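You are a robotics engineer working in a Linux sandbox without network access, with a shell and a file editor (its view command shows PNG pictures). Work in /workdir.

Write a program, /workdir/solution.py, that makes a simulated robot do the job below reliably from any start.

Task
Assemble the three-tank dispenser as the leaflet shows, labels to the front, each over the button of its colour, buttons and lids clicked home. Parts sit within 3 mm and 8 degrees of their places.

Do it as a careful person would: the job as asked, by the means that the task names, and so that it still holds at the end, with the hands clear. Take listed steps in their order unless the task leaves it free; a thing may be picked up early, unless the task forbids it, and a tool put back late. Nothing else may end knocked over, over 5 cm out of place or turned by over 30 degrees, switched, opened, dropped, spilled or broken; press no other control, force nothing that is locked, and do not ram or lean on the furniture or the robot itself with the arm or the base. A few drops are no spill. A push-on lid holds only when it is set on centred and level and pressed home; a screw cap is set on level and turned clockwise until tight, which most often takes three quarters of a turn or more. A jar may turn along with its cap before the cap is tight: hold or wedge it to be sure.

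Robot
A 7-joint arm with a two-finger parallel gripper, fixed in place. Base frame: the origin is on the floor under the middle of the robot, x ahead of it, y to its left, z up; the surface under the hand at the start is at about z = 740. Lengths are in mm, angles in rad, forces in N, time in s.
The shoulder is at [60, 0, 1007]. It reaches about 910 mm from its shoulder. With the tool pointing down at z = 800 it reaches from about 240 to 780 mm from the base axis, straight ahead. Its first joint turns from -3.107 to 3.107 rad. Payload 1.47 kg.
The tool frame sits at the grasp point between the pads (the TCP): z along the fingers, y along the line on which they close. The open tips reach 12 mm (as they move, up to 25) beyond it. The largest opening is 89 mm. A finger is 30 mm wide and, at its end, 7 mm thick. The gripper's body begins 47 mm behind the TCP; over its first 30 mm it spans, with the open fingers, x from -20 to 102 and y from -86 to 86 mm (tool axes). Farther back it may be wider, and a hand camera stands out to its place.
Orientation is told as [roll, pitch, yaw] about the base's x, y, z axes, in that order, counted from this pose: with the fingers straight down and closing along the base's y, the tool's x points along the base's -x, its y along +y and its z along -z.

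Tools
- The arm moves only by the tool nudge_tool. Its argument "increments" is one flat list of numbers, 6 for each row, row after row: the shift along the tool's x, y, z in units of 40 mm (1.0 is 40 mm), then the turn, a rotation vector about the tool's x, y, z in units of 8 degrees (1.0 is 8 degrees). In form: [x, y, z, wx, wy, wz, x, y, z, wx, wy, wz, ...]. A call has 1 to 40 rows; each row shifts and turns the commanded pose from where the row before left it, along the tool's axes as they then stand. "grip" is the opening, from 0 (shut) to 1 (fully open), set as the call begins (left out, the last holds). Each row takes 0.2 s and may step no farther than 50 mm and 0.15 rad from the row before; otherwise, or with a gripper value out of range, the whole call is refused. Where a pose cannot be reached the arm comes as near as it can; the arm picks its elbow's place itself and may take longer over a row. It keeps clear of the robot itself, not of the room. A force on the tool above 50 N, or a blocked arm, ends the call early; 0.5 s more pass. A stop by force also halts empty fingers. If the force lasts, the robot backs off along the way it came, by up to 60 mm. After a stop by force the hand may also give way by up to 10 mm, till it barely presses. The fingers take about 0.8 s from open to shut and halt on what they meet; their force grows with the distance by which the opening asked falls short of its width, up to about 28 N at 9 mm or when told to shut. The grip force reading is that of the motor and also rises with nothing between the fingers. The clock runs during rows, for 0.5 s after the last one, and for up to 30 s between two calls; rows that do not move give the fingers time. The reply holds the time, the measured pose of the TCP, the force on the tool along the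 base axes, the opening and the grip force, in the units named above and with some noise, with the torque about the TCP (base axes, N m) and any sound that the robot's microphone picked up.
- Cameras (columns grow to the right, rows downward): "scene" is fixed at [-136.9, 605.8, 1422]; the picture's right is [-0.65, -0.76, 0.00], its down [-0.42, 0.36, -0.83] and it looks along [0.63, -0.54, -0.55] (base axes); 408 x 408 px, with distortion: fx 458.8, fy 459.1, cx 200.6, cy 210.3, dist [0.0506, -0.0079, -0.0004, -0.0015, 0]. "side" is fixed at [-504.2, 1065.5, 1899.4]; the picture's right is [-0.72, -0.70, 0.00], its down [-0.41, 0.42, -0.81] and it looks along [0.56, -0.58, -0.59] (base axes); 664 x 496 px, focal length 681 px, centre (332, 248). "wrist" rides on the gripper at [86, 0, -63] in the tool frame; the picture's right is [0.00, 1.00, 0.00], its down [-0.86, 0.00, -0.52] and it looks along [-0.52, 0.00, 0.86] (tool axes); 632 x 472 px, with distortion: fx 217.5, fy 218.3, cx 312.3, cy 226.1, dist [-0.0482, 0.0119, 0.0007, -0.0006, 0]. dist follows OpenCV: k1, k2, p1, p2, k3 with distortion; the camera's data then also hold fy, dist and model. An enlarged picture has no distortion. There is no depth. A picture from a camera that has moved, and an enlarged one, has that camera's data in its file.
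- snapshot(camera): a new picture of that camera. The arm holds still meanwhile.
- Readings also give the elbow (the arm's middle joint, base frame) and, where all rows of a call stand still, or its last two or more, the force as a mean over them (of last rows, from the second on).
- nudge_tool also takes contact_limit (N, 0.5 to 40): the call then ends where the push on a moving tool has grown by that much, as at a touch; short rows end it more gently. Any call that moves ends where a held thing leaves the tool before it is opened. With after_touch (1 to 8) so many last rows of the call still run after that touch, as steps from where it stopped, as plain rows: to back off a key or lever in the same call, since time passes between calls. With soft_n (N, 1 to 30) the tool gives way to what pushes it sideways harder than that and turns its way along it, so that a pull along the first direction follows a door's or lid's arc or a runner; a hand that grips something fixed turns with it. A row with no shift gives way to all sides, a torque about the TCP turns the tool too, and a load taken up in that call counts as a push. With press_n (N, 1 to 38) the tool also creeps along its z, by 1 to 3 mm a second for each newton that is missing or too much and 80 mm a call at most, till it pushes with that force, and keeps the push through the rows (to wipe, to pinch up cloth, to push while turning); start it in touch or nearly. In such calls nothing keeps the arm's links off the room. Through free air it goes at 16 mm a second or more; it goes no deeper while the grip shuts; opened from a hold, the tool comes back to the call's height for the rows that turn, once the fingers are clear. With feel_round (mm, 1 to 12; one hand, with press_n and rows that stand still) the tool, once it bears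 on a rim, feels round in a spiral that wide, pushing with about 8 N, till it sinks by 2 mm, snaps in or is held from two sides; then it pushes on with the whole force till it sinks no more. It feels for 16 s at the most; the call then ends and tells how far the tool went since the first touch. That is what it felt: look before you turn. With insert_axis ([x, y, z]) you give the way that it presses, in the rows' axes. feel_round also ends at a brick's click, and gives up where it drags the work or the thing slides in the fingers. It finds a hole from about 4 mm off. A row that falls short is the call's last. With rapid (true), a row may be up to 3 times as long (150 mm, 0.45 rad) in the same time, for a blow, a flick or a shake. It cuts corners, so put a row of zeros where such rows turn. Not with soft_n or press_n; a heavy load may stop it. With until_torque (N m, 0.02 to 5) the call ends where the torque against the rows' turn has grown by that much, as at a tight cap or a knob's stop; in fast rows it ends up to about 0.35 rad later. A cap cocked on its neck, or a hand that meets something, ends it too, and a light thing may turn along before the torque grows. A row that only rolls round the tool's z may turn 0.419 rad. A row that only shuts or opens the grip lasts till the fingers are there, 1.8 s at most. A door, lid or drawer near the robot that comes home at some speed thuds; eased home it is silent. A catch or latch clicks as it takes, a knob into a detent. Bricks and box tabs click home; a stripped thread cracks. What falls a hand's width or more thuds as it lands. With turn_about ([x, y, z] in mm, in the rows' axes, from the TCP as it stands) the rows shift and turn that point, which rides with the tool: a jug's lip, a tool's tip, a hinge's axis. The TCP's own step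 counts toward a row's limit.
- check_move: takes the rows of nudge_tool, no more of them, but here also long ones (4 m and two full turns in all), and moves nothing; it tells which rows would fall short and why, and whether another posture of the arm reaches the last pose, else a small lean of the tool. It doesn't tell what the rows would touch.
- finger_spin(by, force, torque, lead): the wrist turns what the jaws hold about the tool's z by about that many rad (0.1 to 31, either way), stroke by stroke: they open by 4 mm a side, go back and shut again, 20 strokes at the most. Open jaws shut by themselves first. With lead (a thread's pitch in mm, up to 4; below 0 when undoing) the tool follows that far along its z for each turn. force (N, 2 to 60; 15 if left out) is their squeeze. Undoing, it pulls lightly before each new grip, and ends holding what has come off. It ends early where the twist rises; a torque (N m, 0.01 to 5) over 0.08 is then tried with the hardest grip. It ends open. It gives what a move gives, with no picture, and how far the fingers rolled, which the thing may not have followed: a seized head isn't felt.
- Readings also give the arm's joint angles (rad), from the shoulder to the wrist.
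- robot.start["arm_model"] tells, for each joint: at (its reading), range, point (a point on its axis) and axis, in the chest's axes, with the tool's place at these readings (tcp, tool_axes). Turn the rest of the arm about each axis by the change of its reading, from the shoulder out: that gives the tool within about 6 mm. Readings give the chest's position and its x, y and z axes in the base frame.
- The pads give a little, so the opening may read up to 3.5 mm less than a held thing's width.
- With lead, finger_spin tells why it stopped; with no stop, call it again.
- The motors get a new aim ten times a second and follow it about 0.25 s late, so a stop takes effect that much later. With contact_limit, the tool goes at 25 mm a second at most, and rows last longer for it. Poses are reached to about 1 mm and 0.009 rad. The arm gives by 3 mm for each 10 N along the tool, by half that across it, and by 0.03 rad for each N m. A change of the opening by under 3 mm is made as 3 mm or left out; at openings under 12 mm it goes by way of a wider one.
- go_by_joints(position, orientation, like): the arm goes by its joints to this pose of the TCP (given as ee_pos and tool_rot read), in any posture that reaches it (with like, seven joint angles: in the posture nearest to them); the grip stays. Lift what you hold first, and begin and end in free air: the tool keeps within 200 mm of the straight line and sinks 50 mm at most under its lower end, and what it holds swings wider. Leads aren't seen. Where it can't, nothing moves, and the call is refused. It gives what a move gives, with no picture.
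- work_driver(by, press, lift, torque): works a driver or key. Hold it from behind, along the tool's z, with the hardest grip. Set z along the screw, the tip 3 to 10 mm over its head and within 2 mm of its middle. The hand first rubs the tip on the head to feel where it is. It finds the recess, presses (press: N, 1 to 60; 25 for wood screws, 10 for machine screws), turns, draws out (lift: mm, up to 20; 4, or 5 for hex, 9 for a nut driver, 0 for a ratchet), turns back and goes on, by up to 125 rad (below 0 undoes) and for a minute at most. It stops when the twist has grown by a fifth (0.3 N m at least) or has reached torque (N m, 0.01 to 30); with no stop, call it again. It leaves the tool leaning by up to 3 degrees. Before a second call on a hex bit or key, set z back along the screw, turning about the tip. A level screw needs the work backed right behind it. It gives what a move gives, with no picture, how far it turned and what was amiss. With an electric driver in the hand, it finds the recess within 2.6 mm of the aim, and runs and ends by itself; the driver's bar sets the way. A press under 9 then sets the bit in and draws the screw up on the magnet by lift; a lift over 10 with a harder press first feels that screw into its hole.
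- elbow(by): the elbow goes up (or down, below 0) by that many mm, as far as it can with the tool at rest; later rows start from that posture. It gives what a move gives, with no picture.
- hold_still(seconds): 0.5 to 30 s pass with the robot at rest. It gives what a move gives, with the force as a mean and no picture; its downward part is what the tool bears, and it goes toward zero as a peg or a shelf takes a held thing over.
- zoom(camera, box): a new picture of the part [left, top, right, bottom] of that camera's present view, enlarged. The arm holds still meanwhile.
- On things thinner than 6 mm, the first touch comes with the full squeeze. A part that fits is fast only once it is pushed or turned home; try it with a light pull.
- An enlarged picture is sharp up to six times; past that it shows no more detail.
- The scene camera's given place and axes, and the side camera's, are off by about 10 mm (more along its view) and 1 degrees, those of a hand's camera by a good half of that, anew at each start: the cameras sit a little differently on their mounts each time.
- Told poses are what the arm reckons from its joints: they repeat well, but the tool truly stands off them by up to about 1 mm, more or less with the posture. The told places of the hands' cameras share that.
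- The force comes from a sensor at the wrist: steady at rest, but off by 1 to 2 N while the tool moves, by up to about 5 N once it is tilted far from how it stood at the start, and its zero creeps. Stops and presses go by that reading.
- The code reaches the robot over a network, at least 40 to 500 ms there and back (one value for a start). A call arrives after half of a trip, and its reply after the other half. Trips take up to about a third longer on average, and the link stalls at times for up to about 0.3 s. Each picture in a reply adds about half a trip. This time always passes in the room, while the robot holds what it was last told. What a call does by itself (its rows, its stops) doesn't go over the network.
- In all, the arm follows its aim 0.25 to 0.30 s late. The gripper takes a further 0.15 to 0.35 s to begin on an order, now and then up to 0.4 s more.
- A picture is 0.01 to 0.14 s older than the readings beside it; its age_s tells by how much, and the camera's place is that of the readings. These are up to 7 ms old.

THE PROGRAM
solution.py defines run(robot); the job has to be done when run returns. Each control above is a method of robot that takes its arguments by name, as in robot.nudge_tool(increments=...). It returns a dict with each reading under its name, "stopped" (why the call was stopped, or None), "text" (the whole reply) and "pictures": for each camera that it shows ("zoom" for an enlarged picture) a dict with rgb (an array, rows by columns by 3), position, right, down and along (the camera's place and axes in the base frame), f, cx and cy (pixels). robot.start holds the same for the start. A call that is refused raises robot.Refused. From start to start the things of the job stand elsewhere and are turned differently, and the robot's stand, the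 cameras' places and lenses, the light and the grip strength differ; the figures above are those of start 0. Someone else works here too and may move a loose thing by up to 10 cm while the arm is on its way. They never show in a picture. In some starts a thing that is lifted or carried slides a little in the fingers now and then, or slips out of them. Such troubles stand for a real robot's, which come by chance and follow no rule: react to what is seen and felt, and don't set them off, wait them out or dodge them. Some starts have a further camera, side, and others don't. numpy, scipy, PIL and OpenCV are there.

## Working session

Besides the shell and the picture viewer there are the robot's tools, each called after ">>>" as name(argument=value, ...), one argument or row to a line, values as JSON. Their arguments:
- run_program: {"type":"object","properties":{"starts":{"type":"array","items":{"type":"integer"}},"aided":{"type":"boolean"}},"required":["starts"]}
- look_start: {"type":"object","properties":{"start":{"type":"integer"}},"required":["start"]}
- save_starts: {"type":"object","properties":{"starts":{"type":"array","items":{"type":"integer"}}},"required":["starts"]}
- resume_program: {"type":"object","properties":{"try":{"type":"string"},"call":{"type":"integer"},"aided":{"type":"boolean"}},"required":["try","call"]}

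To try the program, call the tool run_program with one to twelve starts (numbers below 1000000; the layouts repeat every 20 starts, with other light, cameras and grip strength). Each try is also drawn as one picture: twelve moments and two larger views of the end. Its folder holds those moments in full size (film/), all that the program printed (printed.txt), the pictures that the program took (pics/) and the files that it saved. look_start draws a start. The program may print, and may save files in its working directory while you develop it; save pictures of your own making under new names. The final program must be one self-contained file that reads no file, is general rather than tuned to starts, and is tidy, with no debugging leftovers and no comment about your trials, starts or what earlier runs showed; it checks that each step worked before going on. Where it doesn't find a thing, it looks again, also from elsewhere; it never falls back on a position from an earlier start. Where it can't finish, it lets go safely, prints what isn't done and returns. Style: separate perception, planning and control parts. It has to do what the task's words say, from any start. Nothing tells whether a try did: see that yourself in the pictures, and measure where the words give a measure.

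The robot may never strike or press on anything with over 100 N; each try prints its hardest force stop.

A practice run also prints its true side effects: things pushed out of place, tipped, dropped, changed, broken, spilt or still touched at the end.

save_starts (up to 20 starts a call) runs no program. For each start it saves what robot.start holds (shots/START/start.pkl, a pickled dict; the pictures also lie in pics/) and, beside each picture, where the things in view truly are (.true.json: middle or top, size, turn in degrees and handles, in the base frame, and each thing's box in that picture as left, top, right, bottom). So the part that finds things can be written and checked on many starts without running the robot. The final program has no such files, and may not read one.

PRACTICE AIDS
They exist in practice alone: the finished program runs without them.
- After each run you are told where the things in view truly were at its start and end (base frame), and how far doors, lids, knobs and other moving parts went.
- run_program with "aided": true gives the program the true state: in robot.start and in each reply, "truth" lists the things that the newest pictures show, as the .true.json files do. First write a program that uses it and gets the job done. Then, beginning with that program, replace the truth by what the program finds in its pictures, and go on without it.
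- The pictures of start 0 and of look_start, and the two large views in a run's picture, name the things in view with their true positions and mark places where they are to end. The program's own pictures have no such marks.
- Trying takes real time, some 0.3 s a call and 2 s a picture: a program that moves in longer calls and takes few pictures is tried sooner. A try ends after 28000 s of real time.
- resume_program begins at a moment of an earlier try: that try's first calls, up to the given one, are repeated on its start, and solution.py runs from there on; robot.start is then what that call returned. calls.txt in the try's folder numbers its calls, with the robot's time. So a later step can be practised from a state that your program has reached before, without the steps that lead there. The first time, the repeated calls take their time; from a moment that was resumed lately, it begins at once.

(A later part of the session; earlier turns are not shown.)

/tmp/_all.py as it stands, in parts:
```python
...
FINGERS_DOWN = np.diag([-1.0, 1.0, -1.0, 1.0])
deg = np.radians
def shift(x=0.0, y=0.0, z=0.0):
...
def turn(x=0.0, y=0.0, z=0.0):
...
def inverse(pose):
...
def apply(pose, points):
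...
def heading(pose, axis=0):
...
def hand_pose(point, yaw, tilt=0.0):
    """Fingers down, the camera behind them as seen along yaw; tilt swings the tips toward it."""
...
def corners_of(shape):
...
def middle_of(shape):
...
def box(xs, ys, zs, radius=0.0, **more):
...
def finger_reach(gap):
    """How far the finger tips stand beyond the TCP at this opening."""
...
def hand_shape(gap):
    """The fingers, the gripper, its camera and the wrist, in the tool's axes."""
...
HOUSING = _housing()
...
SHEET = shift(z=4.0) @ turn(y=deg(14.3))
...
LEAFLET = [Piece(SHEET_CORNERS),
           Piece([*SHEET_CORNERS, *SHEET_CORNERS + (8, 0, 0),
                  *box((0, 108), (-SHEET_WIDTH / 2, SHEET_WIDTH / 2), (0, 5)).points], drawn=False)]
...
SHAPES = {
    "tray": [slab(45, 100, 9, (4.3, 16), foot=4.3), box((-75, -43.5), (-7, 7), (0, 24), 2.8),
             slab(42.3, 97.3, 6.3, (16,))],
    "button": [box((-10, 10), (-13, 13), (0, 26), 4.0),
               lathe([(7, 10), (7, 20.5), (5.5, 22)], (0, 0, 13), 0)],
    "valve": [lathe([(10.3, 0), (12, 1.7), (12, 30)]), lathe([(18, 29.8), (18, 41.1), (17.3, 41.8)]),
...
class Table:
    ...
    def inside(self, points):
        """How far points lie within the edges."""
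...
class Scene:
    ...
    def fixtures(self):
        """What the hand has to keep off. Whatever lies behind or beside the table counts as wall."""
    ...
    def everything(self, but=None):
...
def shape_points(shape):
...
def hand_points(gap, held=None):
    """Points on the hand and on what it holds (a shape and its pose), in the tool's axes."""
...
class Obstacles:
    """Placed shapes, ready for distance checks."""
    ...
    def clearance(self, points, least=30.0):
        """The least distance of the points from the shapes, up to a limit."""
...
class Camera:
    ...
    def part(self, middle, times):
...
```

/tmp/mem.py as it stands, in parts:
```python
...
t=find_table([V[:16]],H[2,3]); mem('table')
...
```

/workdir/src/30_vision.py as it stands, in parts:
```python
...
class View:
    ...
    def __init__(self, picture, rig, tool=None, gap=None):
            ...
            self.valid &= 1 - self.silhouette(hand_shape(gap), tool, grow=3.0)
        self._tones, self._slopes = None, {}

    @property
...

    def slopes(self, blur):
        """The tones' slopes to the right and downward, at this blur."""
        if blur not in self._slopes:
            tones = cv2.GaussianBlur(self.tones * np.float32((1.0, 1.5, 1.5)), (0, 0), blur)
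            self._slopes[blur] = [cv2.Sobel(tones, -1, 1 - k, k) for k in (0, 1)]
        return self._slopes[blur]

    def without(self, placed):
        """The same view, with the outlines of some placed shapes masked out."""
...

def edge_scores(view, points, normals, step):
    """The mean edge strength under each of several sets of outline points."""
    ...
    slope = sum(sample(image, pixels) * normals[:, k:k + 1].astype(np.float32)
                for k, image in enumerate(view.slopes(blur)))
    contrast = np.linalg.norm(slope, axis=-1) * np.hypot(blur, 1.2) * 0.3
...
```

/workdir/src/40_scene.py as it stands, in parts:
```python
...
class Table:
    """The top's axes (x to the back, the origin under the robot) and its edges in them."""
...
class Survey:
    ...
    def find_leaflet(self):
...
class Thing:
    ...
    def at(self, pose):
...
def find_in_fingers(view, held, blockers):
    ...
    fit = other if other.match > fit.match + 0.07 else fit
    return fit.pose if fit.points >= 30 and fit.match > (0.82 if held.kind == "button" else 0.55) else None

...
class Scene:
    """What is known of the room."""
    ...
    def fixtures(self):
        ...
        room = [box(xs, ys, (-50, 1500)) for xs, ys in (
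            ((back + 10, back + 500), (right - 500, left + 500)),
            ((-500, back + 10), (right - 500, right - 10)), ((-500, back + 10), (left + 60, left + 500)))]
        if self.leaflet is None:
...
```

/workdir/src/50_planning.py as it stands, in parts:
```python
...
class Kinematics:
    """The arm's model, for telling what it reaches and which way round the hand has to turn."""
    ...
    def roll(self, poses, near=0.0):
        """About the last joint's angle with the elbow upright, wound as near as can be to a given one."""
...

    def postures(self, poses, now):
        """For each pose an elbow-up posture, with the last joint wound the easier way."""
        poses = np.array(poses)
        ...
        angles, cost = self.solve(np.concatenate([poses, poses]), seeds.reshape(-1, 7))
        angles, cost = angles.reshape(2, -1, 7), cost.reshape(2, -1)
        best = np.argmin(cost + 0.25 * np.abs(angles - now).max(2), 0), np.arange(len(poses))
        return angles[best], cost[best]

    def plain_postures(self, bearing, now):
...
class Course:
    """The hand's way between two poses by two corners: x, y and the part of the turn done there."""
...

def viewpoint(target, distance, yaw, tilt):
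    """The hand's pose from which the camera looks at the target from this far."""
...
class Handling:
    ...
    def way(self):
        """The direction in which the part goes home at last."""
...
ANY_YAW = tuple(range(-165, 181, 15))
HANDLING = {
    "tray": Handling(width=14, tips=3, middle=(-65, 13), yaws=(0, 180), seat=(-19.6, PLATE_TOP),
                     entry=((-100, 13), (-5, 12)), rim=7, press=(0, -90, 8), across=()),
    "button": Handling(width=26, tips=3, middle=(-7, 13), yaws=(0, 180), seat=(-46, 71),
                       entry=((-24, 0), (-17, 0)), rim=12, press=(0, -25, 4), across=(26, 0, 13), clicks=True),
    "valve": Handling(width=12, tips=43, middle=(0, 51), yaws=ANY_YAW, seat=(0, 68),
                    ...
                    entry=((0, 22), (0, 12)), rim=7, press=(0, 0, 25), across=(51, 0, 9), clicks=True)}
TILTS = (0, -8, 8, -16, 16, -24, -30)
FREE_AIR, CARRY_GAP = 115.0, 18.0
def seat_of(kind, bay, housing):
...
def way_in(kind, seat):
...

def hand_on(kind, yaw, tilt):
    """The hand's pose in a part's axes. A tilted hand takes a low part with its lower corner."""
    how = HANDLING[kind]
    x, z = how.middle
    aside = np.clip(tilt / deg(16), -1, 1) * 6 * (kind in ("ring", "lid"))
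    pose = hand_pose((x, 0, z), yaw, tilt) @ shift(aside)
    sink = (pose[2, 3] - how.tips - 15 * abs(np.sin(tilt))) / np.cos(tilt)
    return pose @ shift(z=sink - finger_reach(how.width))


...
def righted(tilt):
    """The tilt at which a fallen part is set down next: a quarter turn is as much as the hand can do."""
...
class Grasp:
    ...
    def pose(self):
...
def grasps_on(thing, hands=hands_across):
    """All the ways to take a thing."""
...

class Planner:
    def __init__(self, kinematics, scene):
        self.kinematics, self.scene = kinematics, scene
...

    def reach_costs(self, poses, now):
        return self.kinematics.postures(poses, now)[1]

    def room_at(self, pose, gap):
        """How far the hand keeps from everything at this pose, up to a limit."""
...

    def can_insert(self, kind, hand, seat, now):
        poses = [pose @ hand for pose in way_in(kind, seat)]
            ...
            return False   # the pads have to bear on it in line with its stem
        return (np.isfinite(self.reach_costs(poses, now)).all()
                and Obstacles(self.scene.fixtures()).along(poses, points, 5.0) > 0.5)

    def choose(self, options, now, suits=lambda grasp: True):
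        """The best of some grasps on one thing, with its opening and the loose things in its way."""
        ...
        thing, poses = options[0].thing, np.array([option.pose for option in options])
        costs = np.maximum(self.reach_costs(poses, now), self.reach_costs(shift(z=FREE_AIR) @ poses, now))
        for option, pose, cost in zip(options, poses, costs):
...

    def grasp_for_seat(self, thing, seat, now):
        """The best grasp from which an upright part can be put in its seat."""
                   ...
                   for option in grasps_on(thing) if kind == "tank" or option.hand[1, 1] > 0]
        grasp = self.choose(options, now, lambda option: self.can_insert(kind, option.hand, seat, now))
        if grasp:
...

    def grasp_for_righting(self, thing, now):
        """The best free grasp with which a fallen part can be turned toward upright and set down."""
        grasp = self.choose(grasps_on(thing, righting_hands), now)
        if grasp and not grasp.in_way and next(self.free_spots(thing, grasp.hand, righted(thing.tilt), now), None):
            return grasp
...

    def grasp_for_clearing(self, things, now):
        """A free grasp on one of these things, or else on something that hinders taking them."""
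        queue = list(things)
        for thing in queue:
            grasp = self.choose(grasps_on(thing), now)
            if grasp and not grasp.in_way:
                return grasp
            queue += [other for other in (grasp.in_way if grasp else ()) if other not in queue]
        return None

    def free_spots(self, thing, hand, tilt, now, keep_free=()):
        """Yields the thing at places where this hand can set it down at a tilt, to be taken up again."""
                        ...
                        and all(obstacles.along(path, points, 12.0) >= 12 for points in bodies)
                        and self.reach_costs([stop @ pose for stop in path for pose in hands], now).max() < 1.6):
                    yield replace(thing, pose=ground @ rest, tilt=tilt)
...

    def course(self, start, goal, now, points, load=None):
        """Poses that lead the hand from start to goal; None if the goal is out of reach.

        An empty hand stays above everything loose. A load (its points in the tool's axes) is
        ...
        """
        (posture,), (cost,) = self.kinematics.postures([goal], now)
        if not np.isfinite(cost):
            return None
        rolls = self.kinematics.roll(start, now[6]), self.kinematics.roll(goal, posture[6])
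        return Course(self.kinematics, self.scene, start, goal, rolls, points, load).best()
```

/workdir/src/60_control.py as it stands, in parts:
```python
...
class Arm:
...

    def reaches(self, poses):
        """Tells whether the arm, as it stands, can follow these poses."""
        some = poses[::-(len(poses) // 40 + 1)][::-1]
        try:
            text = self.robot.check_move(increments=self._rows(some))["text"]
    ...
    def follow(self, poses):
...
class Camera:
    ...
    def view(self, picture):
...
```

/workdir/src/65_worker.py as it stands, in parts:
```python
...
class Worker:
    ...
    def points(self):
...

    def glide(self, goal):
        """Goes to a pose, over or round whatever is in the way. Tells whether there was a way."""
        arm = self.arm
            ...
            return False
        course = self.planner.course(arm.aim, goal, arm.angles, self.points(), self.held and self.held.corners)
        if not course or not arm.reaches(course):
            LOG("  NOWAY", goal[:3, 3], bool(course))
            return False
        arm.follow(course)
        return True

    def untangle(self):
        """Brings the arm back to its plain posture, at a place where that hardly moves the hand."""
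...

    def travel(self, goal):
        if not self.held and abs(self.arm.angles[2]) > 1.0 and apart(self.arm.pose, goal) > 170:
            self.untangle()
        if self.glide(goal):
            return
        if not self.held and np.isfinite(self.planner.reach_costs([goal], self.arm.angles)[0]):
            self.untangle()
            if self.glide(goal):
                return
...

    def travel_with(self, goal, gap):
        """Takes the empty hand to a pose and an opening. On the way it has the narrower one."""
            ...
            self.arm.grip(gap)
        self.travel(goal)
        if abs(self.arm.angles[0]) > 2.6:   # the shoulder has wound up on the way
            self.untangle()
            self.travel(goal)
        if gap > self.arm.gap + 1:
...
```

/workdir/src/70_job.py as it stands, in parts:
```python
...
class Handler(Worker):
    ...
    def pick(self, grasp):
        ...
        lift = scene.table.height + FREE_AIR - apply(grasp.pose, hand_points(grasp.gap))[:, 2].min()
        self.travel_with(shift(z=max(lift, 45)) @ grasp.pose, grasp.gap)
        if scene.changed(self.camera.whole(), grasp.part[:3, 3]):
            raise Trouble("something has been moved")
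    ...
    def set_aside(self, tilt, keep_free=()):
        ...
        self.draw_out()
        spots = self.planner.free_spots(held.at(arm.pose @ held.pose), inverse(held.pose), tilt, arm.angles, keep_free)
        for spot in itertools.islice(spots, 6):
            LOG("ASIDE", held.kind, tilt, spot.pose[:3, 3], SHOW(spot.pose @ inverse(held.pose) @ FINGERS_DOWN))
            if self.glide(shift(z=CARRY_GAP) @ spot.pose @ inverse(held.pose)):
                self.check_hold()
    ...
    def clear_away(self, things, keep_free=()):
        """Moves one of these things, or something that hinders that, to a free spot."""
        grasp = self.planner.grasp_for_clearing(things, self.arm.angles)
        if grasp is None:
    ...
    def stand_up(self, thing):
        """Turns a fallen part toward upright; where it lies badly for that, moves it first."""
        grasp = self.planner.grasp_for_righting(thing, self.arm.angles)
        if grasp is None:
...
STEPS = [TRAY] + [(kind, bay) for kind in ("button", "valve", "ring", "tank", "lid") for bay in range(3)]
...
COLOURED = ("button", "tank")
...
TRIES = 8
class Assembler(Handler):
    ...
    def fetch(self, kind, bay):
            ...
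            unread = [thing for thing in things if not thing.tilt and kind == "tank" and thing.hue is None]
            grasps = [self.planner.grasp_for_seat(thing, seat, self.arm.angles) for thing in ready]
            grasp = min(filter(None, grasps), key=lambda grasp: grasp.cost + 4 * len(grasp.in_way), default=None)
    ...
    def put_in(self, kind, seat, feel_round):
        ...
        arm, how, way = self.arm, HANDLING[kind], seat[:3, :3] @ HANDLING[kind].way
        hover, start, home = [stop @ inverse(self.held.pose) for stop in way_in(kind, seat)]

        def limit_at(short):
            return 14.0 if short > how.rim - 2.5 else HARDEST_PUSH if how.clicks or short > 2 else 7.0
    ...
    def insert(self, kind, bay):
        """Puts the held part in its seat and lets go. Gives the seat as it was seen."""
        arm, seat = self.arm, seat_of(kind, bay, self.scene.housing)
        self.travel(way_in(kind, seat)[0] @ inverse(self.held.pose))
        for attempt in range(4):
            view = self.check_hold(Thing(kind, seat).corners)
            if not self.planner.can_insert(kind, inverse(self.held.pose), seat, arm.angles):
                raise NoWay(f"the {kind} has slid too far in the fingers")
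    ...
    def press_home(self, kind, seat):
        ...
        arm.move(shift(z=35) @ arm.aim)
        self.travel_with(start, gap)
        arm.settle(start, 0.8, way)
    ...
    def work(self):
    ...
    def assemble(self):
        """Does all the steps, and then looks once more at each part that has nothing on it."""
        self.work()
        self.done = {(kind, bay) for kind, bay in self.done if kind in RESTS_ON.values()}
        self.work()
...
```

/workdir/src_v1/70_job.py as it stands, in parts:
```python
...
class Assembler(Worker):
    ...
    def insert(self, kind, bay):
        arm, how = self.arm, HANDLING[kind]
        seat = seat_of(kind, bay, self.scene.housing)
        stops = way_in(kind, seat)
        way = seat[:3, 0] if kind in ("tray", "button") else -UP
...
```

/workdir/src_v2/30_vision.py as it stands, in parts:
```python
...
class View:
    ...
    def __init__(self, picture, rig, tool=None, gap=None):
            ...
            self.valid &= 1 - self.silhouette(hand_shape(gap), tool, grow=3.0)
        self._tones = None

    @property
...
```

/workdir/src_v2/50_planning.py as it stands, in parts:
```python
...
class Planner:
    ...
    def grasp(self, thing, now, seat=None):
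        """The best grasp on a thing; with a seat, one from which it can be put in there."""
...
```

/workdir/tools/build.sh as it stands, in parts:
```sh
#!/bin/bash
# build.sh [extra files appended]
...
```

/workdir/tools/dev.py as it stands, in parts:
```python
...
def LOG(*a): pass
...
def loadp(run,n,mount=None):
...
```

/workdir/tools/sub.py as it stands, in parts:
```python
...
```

```bash
cd /workdir && cat > /tmp/a.py <<'E'
exec(open('tools/dev.py').read())
r='runs/023_start10'
d,rig,sc=state(r,424)
print('leaflet',sc.leaflet[:3,3],np.degrees(heading(sc.leaflet)),'housing',sc.housing[:3,3],'table',sc.table.low,sc.table.high)
P=d['aim']; print(P[:3,3], d['angles'])
pts=apply(P,hand_points(45))
for name,pl in zip(['room','leaflet','housing'],sc.fixtures()):
    print(name,Obstacles([pl]).clearance(pts,60))
loc=apply(inverse(sc.leaflet@SHEET),pts); i=np.argsort(-loc[:,0]+1000*(loc[:,2]>302))[:3]; print(loc[i],hand_points(45)[i])
v=loadp(r,422,rig); print([ (t['name'],t['centre']) for t in v.truth])
montage([draw(v,[(LEAFLET,sc.leaflet),(HOUSING,sc.housing)])],'view/a.png',1)
E
python3 /tmp/a.py; grep -n "PICK ring" runs/023_start10/log.txt; python3 tools/lg.py runs/023_start10 424 480 | grep -v "^#" | cut -c1-200 | grep -v SURVEY; python3 - <<'E'
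import re,glob,numpy as np
for r in sorted(glob.glob('/workdir/runs/02[23]_*')):
    J=np.array([eval(m) for m in re.findall(r' J (\[[^\]]*\])',open(r+'/log.txt').read())])
    if len(J)>100: print(r[-11:],np.abs(J).max(0),(np.abs(J[:,[0,2,6]])>2.9).sum(0))
E
```

```text
leaflet [ 575.27 -523.65  741.93] -1.4767307806017143 housing [ 552.08 -104.35  740.  ] table [ 300.58 -766.71] [751.42 483.56]
[697.  -92.7 878.3] [ 0.48  0.94 -1.02  1.31  0.79  1.3   1.82]
room 7.939443830603182
leaflet 60
housing 50.603537364378894
[[116.45 387.81 223.92]
 [115.64 388.19 225.39]
 [115.36 389.99 220.22]] [[ -7.   -74.37 -54.59]
 [ -7.   -73.82 -56.23]
 [ -7.18 -71.38 -51.33]]
[('drip tray', [516.0, -105.0, 757.0]), ('valve', [550.0, -106.0, 838.0]), ('seal ring', [695.0, -94.0, 744.0]), ('green label tank', [657.0, 213.0, 785.0]), ('valve', [549.0, -186.0, 838.0]), ('seal ring', [701.0, 2.0, 744.0]), ('yellow label tank', [554.0, 121.0, 785.0]), ('valve', [550.0, -26.0, 838.0]), ('seal ring', [550.0, -26.0, 854.0]), ('pink label tank', [620.0, 331.0, 785.0]), ('green push button', [510.0, -25.0, 824.0]), ('tank lid', [476.0, -316.0, 752.0]), ('yellow push button', [510.0, -105.0, 824.0]), ('tank lid', [455.0, -405.0, 752.0]), ('pink push button', [510.0, -185.0, 824.0]), ('tank lid', [429.0, -478.0, 752.0])]
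450:PICK ring 0 [423.14  56.98 740.  ] cost 0.17 gap 46 [423.14  56.98 765.55  -0.    -0.    29.95]
494:PICK ring 0 [697.37 -92.89 740.  ] cost 1.29 gap 46 [697.37 -92.89 765.55   0.    -0.    44.95]
542:PICK ring 0 [704.11   4.34 740.  ] cost 1.53 gap 46 [703.88   4.47 767.4   -2.1   -7.82 -30.01]
582:PICK ring 0 [697.16 -92.71 740.  ] cost 1.76 gap 46 [693.18 -99.58 769.76  15.68 -27.19  58.52]
===== ring 1
hole 180 [0.47 0.29 0.12 0.03 0 0 0.19]
hole 0 []
tank 0 0.4965835750610142
hole 0 []
hole 180 [0 0.04 0.09 0 0.01 0.04]
tank 0 1.687825169022419
hole 0 []
hole 180 [0.4 0 0.15 0.01 0.06]
tank 0 -0.9991088612354021
PICK ring 0 [704.11   4.34 740.  ] cost 1.53 gap 46 [703.88   4.47 767.4   -2.1   -7.82 -30.01]
seen (0.94 1.0 -0.81 0.02) [-1.67  0.05 -0.   -0.   -0.    0.  ]
seen (0.94 1.0 -0.96 0.02) [-0.72  0.43  0.   -0.   -0.    0.  ]
gripped 0.54 211 [ 0.62  0.71 -0.2  -0.11 -0.32 -0.12]
hold 0.84 139 [ 0.85 -0.07 -1.   -0.   -0.16 -0.  ] | slid 0.84 140 [ 2.06 -0.13 -1.9  -0.01 -0.81 -0.  ]
seat 0.7 341 [ 1.11  0.4   1.12  0.   -0.    0.1 ]
/022_start0 [3.06 0.98 2.88 2.8  1.04 1.61 3.06] [  5   0 111]
/022_start1 [3.   1.23 2.05 2.62 1.03 1.72 3.08] [  6   0 113]
/022_start3 [3.06 1.28 2.74 2.91 1.14 1.67 3.07] [ 22   0 156]
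/022_start4 [2.27 1.41 2.22 2.68 1.22 1.74 3.07] [  0   0 119]
/022_start6 [2.17 1.24 2.64 2.96 1.11 1.52 3.07] [  0   0 145]
/022_start8 [2.81 1.05 2.11 2.99 0.96 1.74 3.07] [  0   0 106]
023_start10 [2.92 1.09 2.99 2.77 1.45 1.72 3.09] [ 6  6 89]
023_start11 [2.72 1.32 2.41 3.01 1.11 1.57 3.08] [ 0  0 73]
023_start14 [2.21 1.08 2.23 2.66 1.2  1.59 3.07] [  0   0 108]
/023_start3 [2.2  1.27 2.35 2.83 1.11 1.64 3.07] [  0   0 126]
/023_start4 [2.64 1.25 2.75 2.67 1.26 1.75 3.07] [  0   0 133]
```

View /workdir/view/a.png

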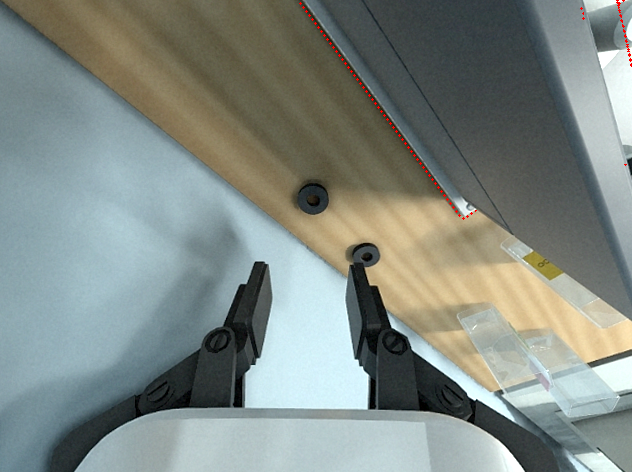

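```bash
cd /workdir && cat > /tmp/a.py <<'E'
exec(open('tools/dev.py').read())
rows=[]
for r in sorted(glob.glob('runs/02[0-3]_*')):
    if not glob.glob(r+'/state*.pkl'): continue
    d,rig,sc=state(r); T=sc.table; best={}
    for l in open(r+'/log.txt'):
        m=re.match(r'#(\d+) .*-> [\d.]+ (\[[^\]]*\]) (\[[^\]]*\]) F (\[[^\]]*\]).* gap ([\d.]+)',l)
        if not m: continue
        p,e,F=map(eval,m.groups()[1:4]); g=float(m[5])
        P=shift(*p); P[:3,:3]=Rotation.from_euler('xyz',np.radians(e)).as_matrix(); P=P@FINGERS_DOWN
        hp=hand_points(g); q=apply(inverse(T.axes)@P,hp)
        for name,v in (('back',q[:,0]-T.high[0]),('right',T.low[1]-q[:,1]),('left',q[:,1]-T.high[1])):
            if v.max()>-12: rows.append((name,round(v.max(),1),r[5:],int(m[1]),hp[v.argmax()].round().tolist(),g,np.round(F,1).tolist(),round(T.high[0],1)))
for name in ('back','right','left'):
    seen=set()
    for x in sorted([x for x in rows if x[0]==name],key=lambda x:-x[1]):
        k=(x[2],x[3]//10)
        if k in seen: continue
        seen.add(k); print(*x)
        if len(seen)>11: break
E
python3 /tmp/a.py; cat tools/plan.py
```

```text
back 6.1 022_start6 370 [112.0, -24.0, -86.0] 25.6 [0.2, -0.1, -0.2] 695.4
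back 5.9 022_start6 366 [112.0, -24.0, -86.0] 25.6 [0.4, -0.6, -0.3] 695.4
back 4.8 021_start7 710 [-7.0, -87.0, -75.0] 86.9 [-5.3, -2.4, -1.1] 747.2
back 4.5 022_start6 466 [-7.0, -75.0, -55.0] 46.4 [-0.0, -0.0, -0.0] 695.4
back 4.5 022_start6 471 [-7.0, -75.0, -55.0] 46.4 [0.2, -0.2, 0.2] 695.4
back 3.1 022_start4 410 [112.0, -24.0, -86.0] 46.5 [-0.4, 0.0, -0.5] 795.3
back 2.8 021_start7 754 [-7.0, -87.0, -76.0] 88.9 [-0.2, 0.7, 1.7] 747.2
back 2.8 022_start4 407 [112.0, -24.0, -86.0] 41.6 [-0.3, -0.1, -0.6] 795.3
back 2.4 023_start10 421 [-7.0, -74.0, -55.0] 44.9 [-3.2, 0.8, -1.4] 751.4
back 2.1 021_start7 708 [-7.0, -78.0, -59.0] 56.1 [-0.2, 0.8, 1.6] 747.2
back 2.1 022_start1 418 [-7.0, -75.0, -55.0] 45.5 [-0.2, -0.2, -0.3] 796.0
back 2.1 022_start1 420 [-7.0, -75.0, -55.0] 45.5 [-0.3, -0.2, -0.2] 796.0
left 1.3 022_start6 216 [112.0, 24.0, -86.0] 40.0 [0.3, -0.6, -0.1] 695.4
left 1.0 022_start6 50 [112.0, 24.0, -86.0] 88.8 [0.3, 0.1, 0.7] 695.4
left 0.4 022_start6 363 [112.0, 24.0, -86.0] 25.6 [0.1, -0.4, 0.1] 695.4
import sys; sys.path.insert(0,'/workdir/tools')
from dev import *
import time
for s in map(int,sys.argv[1:]):
    V,S,H=survey_run(f'runs/013_start{s}'); L=S.find_leaflet(); sc=Scene(S.table,H,L,S.wood,true_things(V))
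    st=pickle.load(open(f'shots/{s}/start.pkl','rb')); P=Planner(Kinematics(st),sc); now=np.array(st['joint angles']); out=[]; t0=time.time()
    for kind,bay in STEPS:
        seat=seat_of(kind,bay,H); gs=[P.grasp(t,now,seat) for t in sc.loose if t.kind==kind]
        if not all(gs): out.append('NONE-'+kind)
        g=min(filter(None,gs),key=lambda g:g.cost); e=np.degrees(Rotation.from_matrix((g.part@g.hand@FINGERS_DOWN)[:3,:3]).as_euler('xyz'))
        h=P.in_way_of_seat(g,seat)
        out.append(f"{kind[:2]} {g.cost:.1f} y{e[2]:.0f} t{e[1]:.0f}"+''.join(' X'+t.kind for t in g.in_way)+''.join(' S'+t.kind for t in h))
        sc.loose.remove(g.thing); sc.fitted.append(Thing(kind,seat))
    print(s,round(time.time()-t0,1),' | '.join(out))
```

```bash
cd /workdir && cp -r src src_v3 && python3 - <<'E'
exec(open('tools/sub.py').read())
sub('30_vision.py',
("        self._tones, self._slopes = None, {}\n","        self._tones = None\n"),
('''    def slopes(self, blur):
        """The tones' slopes to the right and downward, at this blur."""
        if blur not in self._slopes:
            tones = cv2.GaussianBlur(self.tones * np.float32((1.0, 1.5, 1.5)), (0, 0), blur)
            self._slopes[blur] = [cv2.Sobel(tones, -1, 1 - k, k) for k in (0, 1)]
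        return self._slopes[blur]

''',''),
('''def edge_scores(view''','''@functools.lru_cache(maxsize=8)
def tone_slopes(view, blur):
    """The slopes of a view's tones to the right and downward, at this blur."""
    tones = cv2.GaussianBlur(view.tones * np.float32((1.0, 1.5, 1.5)), (0, 0), blur)
    return [cv2.Sobel(tones, -1, 1 - k, k) for k in (0, 1)]


def edge_scores(view'''),
("enumerate(view.slopes(blur))","enumerate(tone_slopes(view, blur))"))
sub('40_scene.py',
('''            ((back + 10, back + 500), (right - 500, left + 500)),
            ((-500, back + 10), (right - 500, right - 10)), ((-500, back + 10), (left + 60, left + 500)))]''',
'''            ((back, back + 500), (right - 500, left + 500)),
            ((-500, back), (right - 500, right - 10)), ((-500, back), (left + 60, left + 500)))]'''),
("fit.points >= 30 and","fit.points >= 28 and"))
sub('50_planning.py',
('''    def postures(self, poses, now):
        """For each pose an elbow-up posture, with the last joint wound the easier way."""''',
'''    def postures(self, poses):
        """For each pose two elbow-up postures, with the last joint wound either way, and their costs."""'''),
('''        angles, cost = angles.reshape(2, -1, 7), cost.reshape(2, -1)
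        best = np.argmin(cost + 0.25 * np.abs(angles - now).max(2), 0), np.arange(len(poses))
        return angles[best], cost[best]
''','''        return angles.reshape(2, -1, 7), cost.reshape(2, -1)

    def costs(self, poses):
        """How awkward each pose is at best; inf where it is out of reach."""
        return self.postures(poses)[1].min(0)
'''),
('''    def reach_costs(self, poses, now):
        return self.kinematics.postures(poses, now)[1]

''',''),
("def can_insert(self, kind, hand, seat, now)","def can_insert(self, kind, hand, seat)"),
("np.isfinite(self.reach_costs(poses, now)).all()","np.isfinite(self.kinematics.costs(poses)).all()"),
("def choose(self, options, now, suits","def choose(self, options, suits"),
("np.maximum(self.reach_costs(poses, now), self.reach_costs(shift(z=FREE_AIR) @ poses, now))","np.maximum(self.kinematics.costs(poses), self.kinematics.costs(shift(z=FREE_AIR) @ poses))"),
("def grasp_for_seat(self, thing, seat, now)","def grasp_for_seat(self, thing, seat)"),
("self.choose(options, now, lambda option: self.can_insert(kind, option.hand, seat, now))","self.choose(options, lambda option: self.can_insert(kind, option.hand, seat))"),
("def grasp_for_righting(self, thing, now)","def grasp_for_righting(self, thing)"),
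("self.choose(grasps_on(thing, righting_hands), now)","self.choose(grasps_on(thing, righting_hands))"),
("righted(thing.tilt), now), None)","righted(thing.tilt)), None)"),
("def grasp_for_clearing(self, things, now)","def grasp_for_clearing(self, things)"),
("self.choose(grasps_on(thing), now)","self.choose(grasps_on(thing) + lengthwise_grasps(thing))"),
("def free_spots(self, thing, hand, tilt, now, keep_free=())","def free_spots(self, thing, hand, tilt, keep_free=())"),
("self.reach_costs([stop @ pose for stop in path for pose in hands], now)","self.kinematics.costs([stop @ pose for stop in path for pose in hands])"),
('''    def course(self, start, goal, now, points, load=None):
        """Poses that lead the hand from start to goal; None if the goal is out of reach.
''','''    def courses(self, start, goal, now, points, load=None):
        """Yields poses that lead the hand from start to goal, for each way to wind the last joint.
'''),
('''        (posture,), (cost,) = self.kinematics.postures([goal], now)
        if not np.isfinite(cost):
            return None
        rolls = self.kinematics.roll(start, now[6]), self.kinematics.roll(goal, posture[6])
        return Course(self.kinematics, self.scene, start, goal, rolls, points, load).best()
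''','''        postures, costs = (values[:, 0] for values in self.kinematics.postures([goal]))
        for index in np.argsort(costs + 0.25 * np.abs(postures - now).max(1)):
            if np.isfinite(costs[index]):
                rolls = self.kinematics.roll(start, now[6]), self.kinematics.roll(goal, postures[index, 6])
                yield Course(self.kinematics, self.scene, start, goal, rolls, points, load).best()
'''),
('''class Planner:
''','''def lengthwise_grasps(thing):
    """An upright button that has neighbours close by its sides can be moved by its face and its stem."""
    if thing.kind != "button" or thing.tilt:
        return []
    middle, width = middle_of(SHAPES["button"]), float(np.ptp(corners_of(SHAPES["button"])[:, 0])) + 4
    return [Grasp(thing, thing.pose, hand_pose((6, 0, 3 + finger_reach(32)), yaw), 32, 1.5) for yaw in deg([90, -90])]


class Planner:
'''))
s=open('src/50_planning.py').read()
s=s.replace('''    middle, width = middle_of(SHAPES["button"]), float(np.ptp(corners_of(SHAPES["button"])[:, 0])) + 4
    return [Grasp(thing, thing.pose, hand_pose((6, 0, 3 + finger_reach(32)), yaw), 32, 1.5) for yaw in deg([90, -90])]
''','''    middle, length = 6.0, 32.0
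    return [Grasp(thing, thing.pose, hand_pose((middle, 0, 3 + finger_reach(length)), yaw), length, 1.5)
            for yaw in deg([90, -90])]
''')
open('src/50_planning.py','w').write(s)
sub('60_control.py',
('''    def reaches(self, poses):
        """Tells whether the arm, as it stands, can follow these poses."""
        some = poses[::-(len(poses) // 40 + 1)][::-1]
''','''    def reaches(self, course, then=()):
        """Tells whether the arm, as it stands, can follow a course and then go to some more poses."""
        some = course[::-(len(course) // (40 - len(then)) + 1)][::-1] + list(then)
'''))
sub('65_worker.py',
('''    def glide(self, goal):
        """Goes to a pose, over or round whatever is in the way. Tells whether there was a way."""''',
'''    def glide(self, goal, then=()):
        """Goes to a pose, over or round whatever is in the way. Tells whether there was a way.

        The arm arrives in a posture from which it reaches the further poses as well.
        """'''),
('''        course = self.planner.course(arm.aim, goal, arm.angles, self.points(), self.held and self.held.corners)
        if not course or not arm.reaches(course):
            LOG("  NOWAY", goal[:3, 3], bool(course))
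            return False
        arm.follow(course)
        return True
''','''        for course in self.planner.courses(arm.aim, goal, arm.angles, self.points(), self.held and self.held.corners):
            if arm.reaches(course, then):
                arm.follow(course)
                return True
            LOG("  NOWAY", goal[:3, 3])
        return False
'''),
("    def travel(self, goal):","    def travel(self, goal, then=()):"),
('''        if self.glide(goal):
            return
        if not self.held and np.isfinite(self.planner.reach_costs([goal], self.arm.angles)[0]):
            self.untangle()
            if self.glide(goal):''','''        if self.glide(goal, then):
            return
        if not self.held and np.isfinite(self.kinematics.costs([goal])[0]):
            self.untangle()
            if self.glide(goal, then):'''),
("def travel_with(self, goal, gap):","def travel_with(self, goal, gap, then):"),
('''        self.travel(goal)
        if abs(self.arm.angles[0]) > 2.6:   # the shoulder has wound up on the way
            self.untangle()
            self.travel(goal)''','''        self.travel(goal, then)
        if abs(self.arm.angles[0]) > 2.6:   # the shoulder has wound up on the way
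            self.untangle()
            self.travel(goal, then)'''))
sub('70_job.py',
("@ grasp.pose, grasp.gap)\n","@ grasp.pose, grasp.gap, with_leeway(grasp.pose))\n"),
("inverse(held.pose), tilt, arm.angles, keep_free)","inverse(held.pose), tilt, keep_free)"),
("if self.glide(shift(z=CARRY_GAP) @ spot.pose @ inverse(held.pose)):","if self.glide(shift(z=CARRY_GAP) @ spot.pose @ inverse(held.pose), with_leeway(spot.pose @ inverse(held.pose))):"),
("grasp_for_clearing(things, self.arm.angles)","grasp_for_clearing(things)"),
("grasp_for_righting(thing, self.arm.angles)","grasp_for_righting(thing)"),
("grasp_for_seat(thing, seat, self.arm.angles)","grasp_for_seat(thing, seat)"),
("        self.travel(way_in(kind, seat)[0] @ inverse(self.held.pose))\n","        hover, start, home = [stop @ inverse(self.held.pose) for stop in way_in(kind, seat)]\n        self.travel(hover, [start, *with_leeway(home)])\n"),
("inverse(self.held.pose), seat, arm.angles)","inverse(self.held.pose), seat)"),
("        arm, seat = self.arm, seat_of(kind, bay, self.scene.housing)\n        hover","        seat = seat_of(kind, bay, self.scene.housing)\n        hover"),
("self.travel_with(start, gap)","self.travel_with(start, gap, with_leeway(home))"),
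('''        """Does all the steps, and then looks once more at each part that has nothing on it."""
        self.work()
''','''        """Does all the steps; then tries again what is left, and looks at each part with nothing on it."""
        self.work()
        self.tries = {step: min(count, TRIES - 3) for step, count in self.tries.items()}
'''))
sub('50_planning.py',('''def viewpoint(target''','''def with_leeway(pose):
    """A pose, and the small turns about it that corrections may call for."""
    return [pose, pose @ turn(z=deg(3)), pose @ turn(z=deg(-3))]


def viewpoint(target'''))
E
grep -n "now\b\|reach_costs" src/*.py | cut -c1-140
cat > tools/plan.py <<'E'
# offline: plans the whole job on true layouts (optionally with shuffled parts) and reports deadlocks
exec(open('/workdir/tools/dev.py').read())
import time
def layout(s):
    f=f'/tmp/layout{s}.pkl'
    if not os.path.exists(f):
        V,S,H=survey_run(f'runs/013_start{s}'); L=S.find_leaflet()
        pickle.dump(((S.table.axes,S.table.low,S.table.high),H,L,[(t.kind,t.pose) for t in true_things(V)]),open(f,'wb'))
    T,H,L,P=pickle.load(open(f,'rb')); return Scene(Table(*T),H,L,None,[Thing(*p) for p in P])
def simulate(sc,P,out):
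    for kind,bay in STEPS:
        seat=seat_of(kind,bay,sc.housing); mine=[t for t in sc.loose if t.kind==kind]
        if kind in COLOURED: mine=mine[:1]
        if not mine: out.append('absent-'+kind); continue
        for _ in range(10):
            g=min(filter(None,[P.grasp_for_seat(t,seat) for t in mine]),key=lambda g:g.cost+4*len(g.in_way),default=None)
            if g and not g.in_way: break
            c=P.grasp_for_clearing(g.in_way if g else mine)
            if c is None: out.append(f'DEADLOCK-{kind}{mine[0].pose[:2,3].round()}'); g=None; break
            keep=[([box((-200,0),(-115,115),(0,150))],sc.housing)]+([(hand_shape(g.gap),g.pose)] if g else [])
            spot=next(P.free_spots(c.thing.at(c.part),c.hand,0,keep),None)
            if spot is None: out.append(f'NOSPOT-{c.thing.kind}'); g=None; break
            c.thing.pose=spot.pose; out.append(f'[{kind[:2]}:{c.thing.kind}{"L"*(c.width==32 and c.thing.kind=="button")}]')
        if g:
            sc.loose.remove(g.thing); sc.fitted[kind,bay]=Thing(kind,seat)
            if g.cost>2.2: out.append(f'{kind[:2]}{g.cost:.1f}')
if __name__=='__main__':
  for s in map(int,sys.argv[1:]):
    if not os.path.exists(f'runs/013_start{s}'): print(s,'no data'); continue
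    sc=layout(s); st=pickle.load(open(f'shots/{s}/start.pkl','rb')); P=Planner(Kinematics(st),sc); out=[]; t0=time.time()
    simulate(sc,P,out); print(s,round(time.time()-t0),' '.join(out),flush=True)
E
ls runs | grep 013 | tr '\n' ' '; ls -d runs/01[0-5]_* | tr '\n' ' '; python3 /tmp/mem.py 2>&1 | tail -4
```

```text
src/50_planning.py:77:    def plain_postures(self, bearing, now):
src/50_planning.py:79:        return [np.array([bearing + aside, 0, 0, bend, 0, np.pi - bend, np.clip(now[6], -1.6, 1.6)])
src/50_planning.py:542:    def courses(self, start, goal, now, points, load=None):
src/50_planning.py:549:        for index in np.argsort(costs + 0.25 * np.abs(postures - now).max(1)):
src/50_planning.py:551:                rolls = self.kinematics.roll(start, now[6]), self.kinematics.roll(goal, postures[index, 6])
013_start1 013_start12 013_start7 013_start9 runs/010_start0 runs/011_start0 runs/012_start0 runs/013_start1 runs/013_start12 runs/013_start7 runs/013_start9 runs/014_start0 runs/015_start1 runs/015_start2 runs/015_start3 runs/015_start4 runs/015_start5 runs/015_start6   File "/tmp/mem.py", line 13, in <genexpr>
    print(sum(len(v._slopes) for v in V))
                  ^^^^^^^^^
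AttributeError: 'View' object has no attribute '_slopes'
```

```bash
cd /workdir && sed -i '$d' /tmp/mem.py && python3 /tmp/mem.py | tail -2; ls shots/7 shots/7/pics; python3 - <<'E'
import json,glob
T={}
for f in glob.glob('/workdir/shots/7/pics/*.true.json'):
    d=json.load(open(f)); 
    for t in (d if isinstance(d,list) else d['things']): T[(t['name'],tuple(t.get('centre',t.get('top',()))))]=t
for k,t in T.items():
    if k[0].split()[-1] not in('valve','ring','tank','button','lid'): print({a:b for a,b in t.items() if a!='box'})
E
python3 - <<'E'
exec(open('/workdir/tools/dev.py').read())
for r in ['runs/021_start7','runs/022_start0','runs/022_start6']:
    d,rig,sc=state(r); print(r,sc.table.low,sc.table.high,np.degrees(heading(sc.table.axes)),sc.housing[:3,3],sc.leaflet[:3,3],np.degrees(heading(sc.leaflet)))
E
```

```text
mount 328 MB 2.7
parts 413 MB 13.1
shots/7:
pics
start.pkl

shots/7/pics:
000_scene.json
000_scene.png
000_scene.true.json
000_side.json
000_side.png
000_side.true.json
000_wrist.json
000_wrist.png
000_wrist.true.json
{'name': 'drip tray', 'centre': [74.0, 513.0, 752.0], 'size': [200.0, 120.0, 24.0], 'yaw': -76.0, 'tilt': 0, 'foot_top_z': [740.0, 764.0]}
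runs/021_start7 [ 296.5  -766.16] [747.21 481.86] 44.93254899965907 [463.22 314.74 739.94] [739.85  67.9  740.58] 35.324423807609065
runs/022_start0 [ 296.34 -718.36] [747.31 532.09] -0.0861940441456225 [550.92 -55.55 740.  ] [ 625.07 -429.76  741.41] -1.4480900317709302
runs/022_start6 [ 248.62 -663.44] [695.37 578.79] 0.037707497205649664 [500.21  -4.58 740.  ] [ 576.42 -298.8   740.45] 1.2417712540822508
```

```bash
cd /workdir && python3 - <<'E'
s=open('tools/plan.py').read()
a=s.index('def layout'); b=s.index('def simulate')
s=s[:a]+'''def shuffle(sc,rng,n):
    """moves n things by up to 100 mm to free places"""
    for t in rng.choice(sc.loose,n,replace=False):
        for _ in range(200):
            P=shift(*rng.uniform(-75,75,2))@t.pose@turn(z=rng.uniform(-.3,.3))
            pts=apply(P,shape_points(SHAPES[t.kind]))
            if sc.table.inside(pts).min()>20 and Obstacles(sc.everything(but=t)+[([box((-200,0),(-115,115),(0,150))],sc.housing)]*0).clearance(pts,12)>=12: t.pose=P; break
'''+s[b:s.index("if __name__")]+'''if __name__=='__main__':
  n,seed=map(int,sys.argv[1:3])
  for r in sys.argv[3:]:
    d,rig,sc=state(r); P=Planner(Kinematics(d['start']),sc); out=[]; t0=time.time()
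    shuffle(sc,np.random.default_rng(seed),min(n,len(sc.loose)))
    simulate(sc,P,out); print(r[5:],round(time.time()-t0),' '.join(out),flush=True)
'''
open('tools/plan.py','w').write(s)
E
R=$(ls -d runs/019_start2 runs/018_start5 runs/021_start7 runs/022_start{0,1,6,8} runs/023_start{3,4,10,11,14}); (python3 tools/plan.py 0 0 $R > /tmp/p0.txt 2>&1 &); python3 tools/plan.py 16 1 $R > /tmp/p1.txt 2>&1; sleep 5; cat /tmp/p0.txt /tmp/p1.txt
```

```text
Traceback (most recent call last):
  File "/workdir/tools/plan.py", line 31, in <module>
    d,rig,sc=state(r); P=Planner(Kinematics(d['start']),sc); out=[]; t0=time.time()
             ~~~~~^^^
  File "<string>", line 89, in state
IndexError: list index out of range
Traceback (most recent call last):
  File "/workdir/tools/plan.py", line 31, in <module>
    d,rig,sc=state(r); P=Planner(Kinematics(d['start']),sc); out=[]; t0=time.time()
             ~~~~~^^^
  File "<string>", line 89, in state
IndexError: list index out of range
```

```bash
cd /workdir && R=$(for r in $(ls -d runs/0{19,20,21,22,23}_*); do ls $r/state*.pkl >/dev/null 2>&1 && echo $r; done | awk -F_start '{a[$2]=$0} END{for(k in a) print a[k]}' | sort); echo $R > /tmp/R; echo $R; (python3 tools/plan.py 0 0 $R > /tmp/p0.txt 2>&1 &); python3 tools/plan.py 16 1 $R > /tmp/p1.txt 2>&1; sleep 5; cat /tmp/p0.txt /tmp/p1.txt
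```

```text
runs/019_start2 runs/021_start7 runs/022_start0 runs/022_start1 runs/022_start6 runs/022_start8 runs/023_start10 runs/023_start11 runs/023_start14 runs/023_start3 runs/023_start4
019_start2 8 [tr:valve] bu2.2 ri2.6
021_start7 6 [tr:valve] ri2.5
022_start0 7 [tr:valve] [tr:valve]
022_start1 6 [tr:valve] ri3.1
022_start6 6 [tr:button] ri3.4
022_start8 4 
023_start10 6 [tr:valve] [tr:button] ri3.5
023_start11 7 va2.5
023_start14 8 [tr:valve] [bu:buttonL]
023_start3 3 [tr:valve]
023_start4 5 [tr:valve] DEADLOCK-ring[688.  55.] ta2.6
019_start2 10 [tr:valve] bu4.3 va2.6 ri2.4 DEADLOCK-ring[ 531. -103.]
021_start7 8 [tr:valve] [ri:tank] ri2.4
022_start0 6 [tr:valve] [bu:buttonL]
022_start1 6 [tr:valve] ri2.9
022_start6 8 [tr:button] DEADLOCK-valve[656.   2.]
022_start8 4 [tr:button]
023_start10 6 [bu:valve] DEADLOCK-ring[710. -42.]
023_start11 6 va2.3
023_start14 5 [tr:lid] [tr:valve] DEADLOCK-tank[744. 117.] DEADLOCK-tank[744. 117.]
023_start3 6 [tr:valve] ta2.4
023_start4 6 [tr:valve] bu3.8 DEADLOCK-ring[762.  16.]
```

```bash
cd /workdir && python3 - <<'E'
exec(open('tools/sub.py').read())
s=open('src/50_planning.py').read()
a=s.index('def lengthwise_grasps'); b=s.index('class Planner:')
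s=s[:a]+'''def tight_grasps(thing):
    """More ways to take an upright thing in a tight spot. They serve only to move it from there."""
    if thing.tilt:
        return []
    kind, grasps = thing.kind, []
    top = corners_of(SHAPES[kind])[:, 2].max()
    for how in [HANDLING[kind]] + [BUTTON_LENGTHWISE] * (kind == "button"):
        yaws = range(0, 360, 5) if how.yaws is ANY_YAW else how.yaws
        for yaw, tilt, aside in itertools.product(deg(yaws), deg(range(-36, 21, 4)), (-8, 0, 8)):
            if top - how.tips - (15 - aside * np.sign(tilt)) * np.tan(abs(tilt)) > 1.7:
                cost = 3 * abs(tilt) + abs(aside) / 10
                grasps.append(Grasp(thing, thing.pose, hand_at(how, yaw, tilt, aside), how.width, cost))
    return grasps


'''+s[b:]
open('src/50_planning.py','w').write(s)
sub('50_planning.py',
('''def hand_on(kind, yaw, tilt):
    """The hand's pose in a part's axes. A tilted hand takes a low part with its lower corner."""
    how = HANDLING[kind]
    x, z = how.middle
    aside = np.clip(tilt / deg(16), -1, 1) * 6 * (kind in ("ring", "lid"))
    pose = hand_pose((x, 0, z), yaw, tilt) @ shift(aside)
    sink = (pose[2, 3] - how.tips - 15 * abs(np.sin(tilt))) / np.cos(tilt)
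    return pose @ shift(z=sink - finger_reach(how.width))
''','''def hand_at(how, yaw, tilt, aside):
    """The hand's pose in a part's axes; aside is how far the pads' middle is off the part's."""
    x, z = how.middle
    pose = hand_pose((x, 0, z), yaw, tilt) @ shift(aside)
    sink = (pose[2, 3] - how.tips - 15 * abs(np.sin(tilt))) / np.cos(tilt)
    return pose @ shift(z=sink - finger_reach(how.width))


def hand_on(kind, yaw, tilt):
    """The usual hand on a part. A tilted hand takes a low part with its lower corner."""
    return hand_at(HANDLING[kind], yaw, tilt, np.clip(tilt / deg(16), -1, 1) * 6 * (kind in ("ring", "lid")))
'''),
("TILTS = (0,","BUTTON_LENGTHWISE = replace(HANDLING[\"button\"], width=32, middle=(6, 13), yaws=(90, -90))\nTILTS = (0,"),
('''        queue = list(things)
        for thing in queue:
            grasp = self.choose(grasps_on(thing) + lengthwise_grasps(thing))
            if grasp and not grasp.in_way:
                return grasp
            queue += [other for other in (grasp.in_way if grasp else ()) if other not in queue]
        return None
''','''        queue = list(things)
        for options in (grasps_on, tight_grasps):
            for thing in queue:
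                grasp = self.choose(options(thing))
                if grasp and not grasp.in_way:
                    return grasp
                queue += [other for other in (grasp.in_way if grasp else ()) if other not in queue]
        return None
'''))
sub('40_scene.py',("((back, back + 500), (right","((back + 3, back + 500), (right"),
("((-500, back), (right - 500, right - 10)), ((-500, back), (left + 60, left + 500))","((-500, back + 3), (right - 500, right - 10)), ((-500, back + 3), (left + 60, left + 500))"))
E
sed -i 's/{"L"\*(c.width==32 and c.thing.kind=="button")}/{"L"*(c.width==32 and c.thing.kind=="button")}{round(c.cost,1) if c.cost>2.2 else ""}/' tools/plan.py
R=$(cat /tmp/R); (python3 tools/plan.py 0 0 $R > /tmp/p0.txt 2>&1;python3 tools/plan.py 16 2 $R > /tmp/p2.txt 2>&1 ) & python3 tools/plan.py 16 1 $R > /tmp/p1.txt 2>&1;python3 tools/plan.py 16 3 $R > /tmp/p3.txt 2>&1; wait; cat /tmp/p0.txt /tmp/p1.txt; grep -h "DEAD\|NOSP\|Err" /tmp/p[23].txt
```

```text
019_start2 8 [tr:valve] bu2.2
021_start7 7 [tr:valve] ri2.4
022_start0 7 [tr:valve] [tr:valve]
022_start1 7 [tr:valve] ri2.4
022_start6 7 [tr:button] ri3.4
022_start8 4 
023_start10 6 [tr:valve] [tr:button]
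023_start11 7 va2.4
023_start14 9 [tr:valve] [bu:buttonL]
023_start3 4 [tr:valve]
023_start4 5 [tr:valve] ri3.1 ta2.6
019_start2 22 [tr:valve] bu4.3 va2.6 [ri:ring3.3]
021_start7 10 [tr:valve] [ri:tank] ri2.4
022_start0 8 [tr:valve] [bu:buttonL]
022_start1 6 [tr:valve] ri2.9
022_start6 8 [tr:button] va3.3
022_start8 4 [tr:button]
023_start10 6 [bu:valve] ri4.6
023_start11 5 
023_start14 6 [tr:lid] [tr:valve] DEADLOCK-tank[744. 117.] DEADLOCK-tank[744. 117.]
023_start3 6 [tr:valve] ta2.4
023_start4 14 [tr:valve] bu3.8 [ri:ring3.7]
```

```bash
cd /workdir && tools/build.sh tools/devlog.py && python3 -c "import solution"; cat > tools/ok.py <<'E'
# checks the "truly, at the end" line pasted on stdin is not needed: reads film/printed instead
import sys
for r in sys.argv[1:]: print(r, open(r+'/printed.txt').read().strip()[-150:])
E
```

```text
(no output)
```

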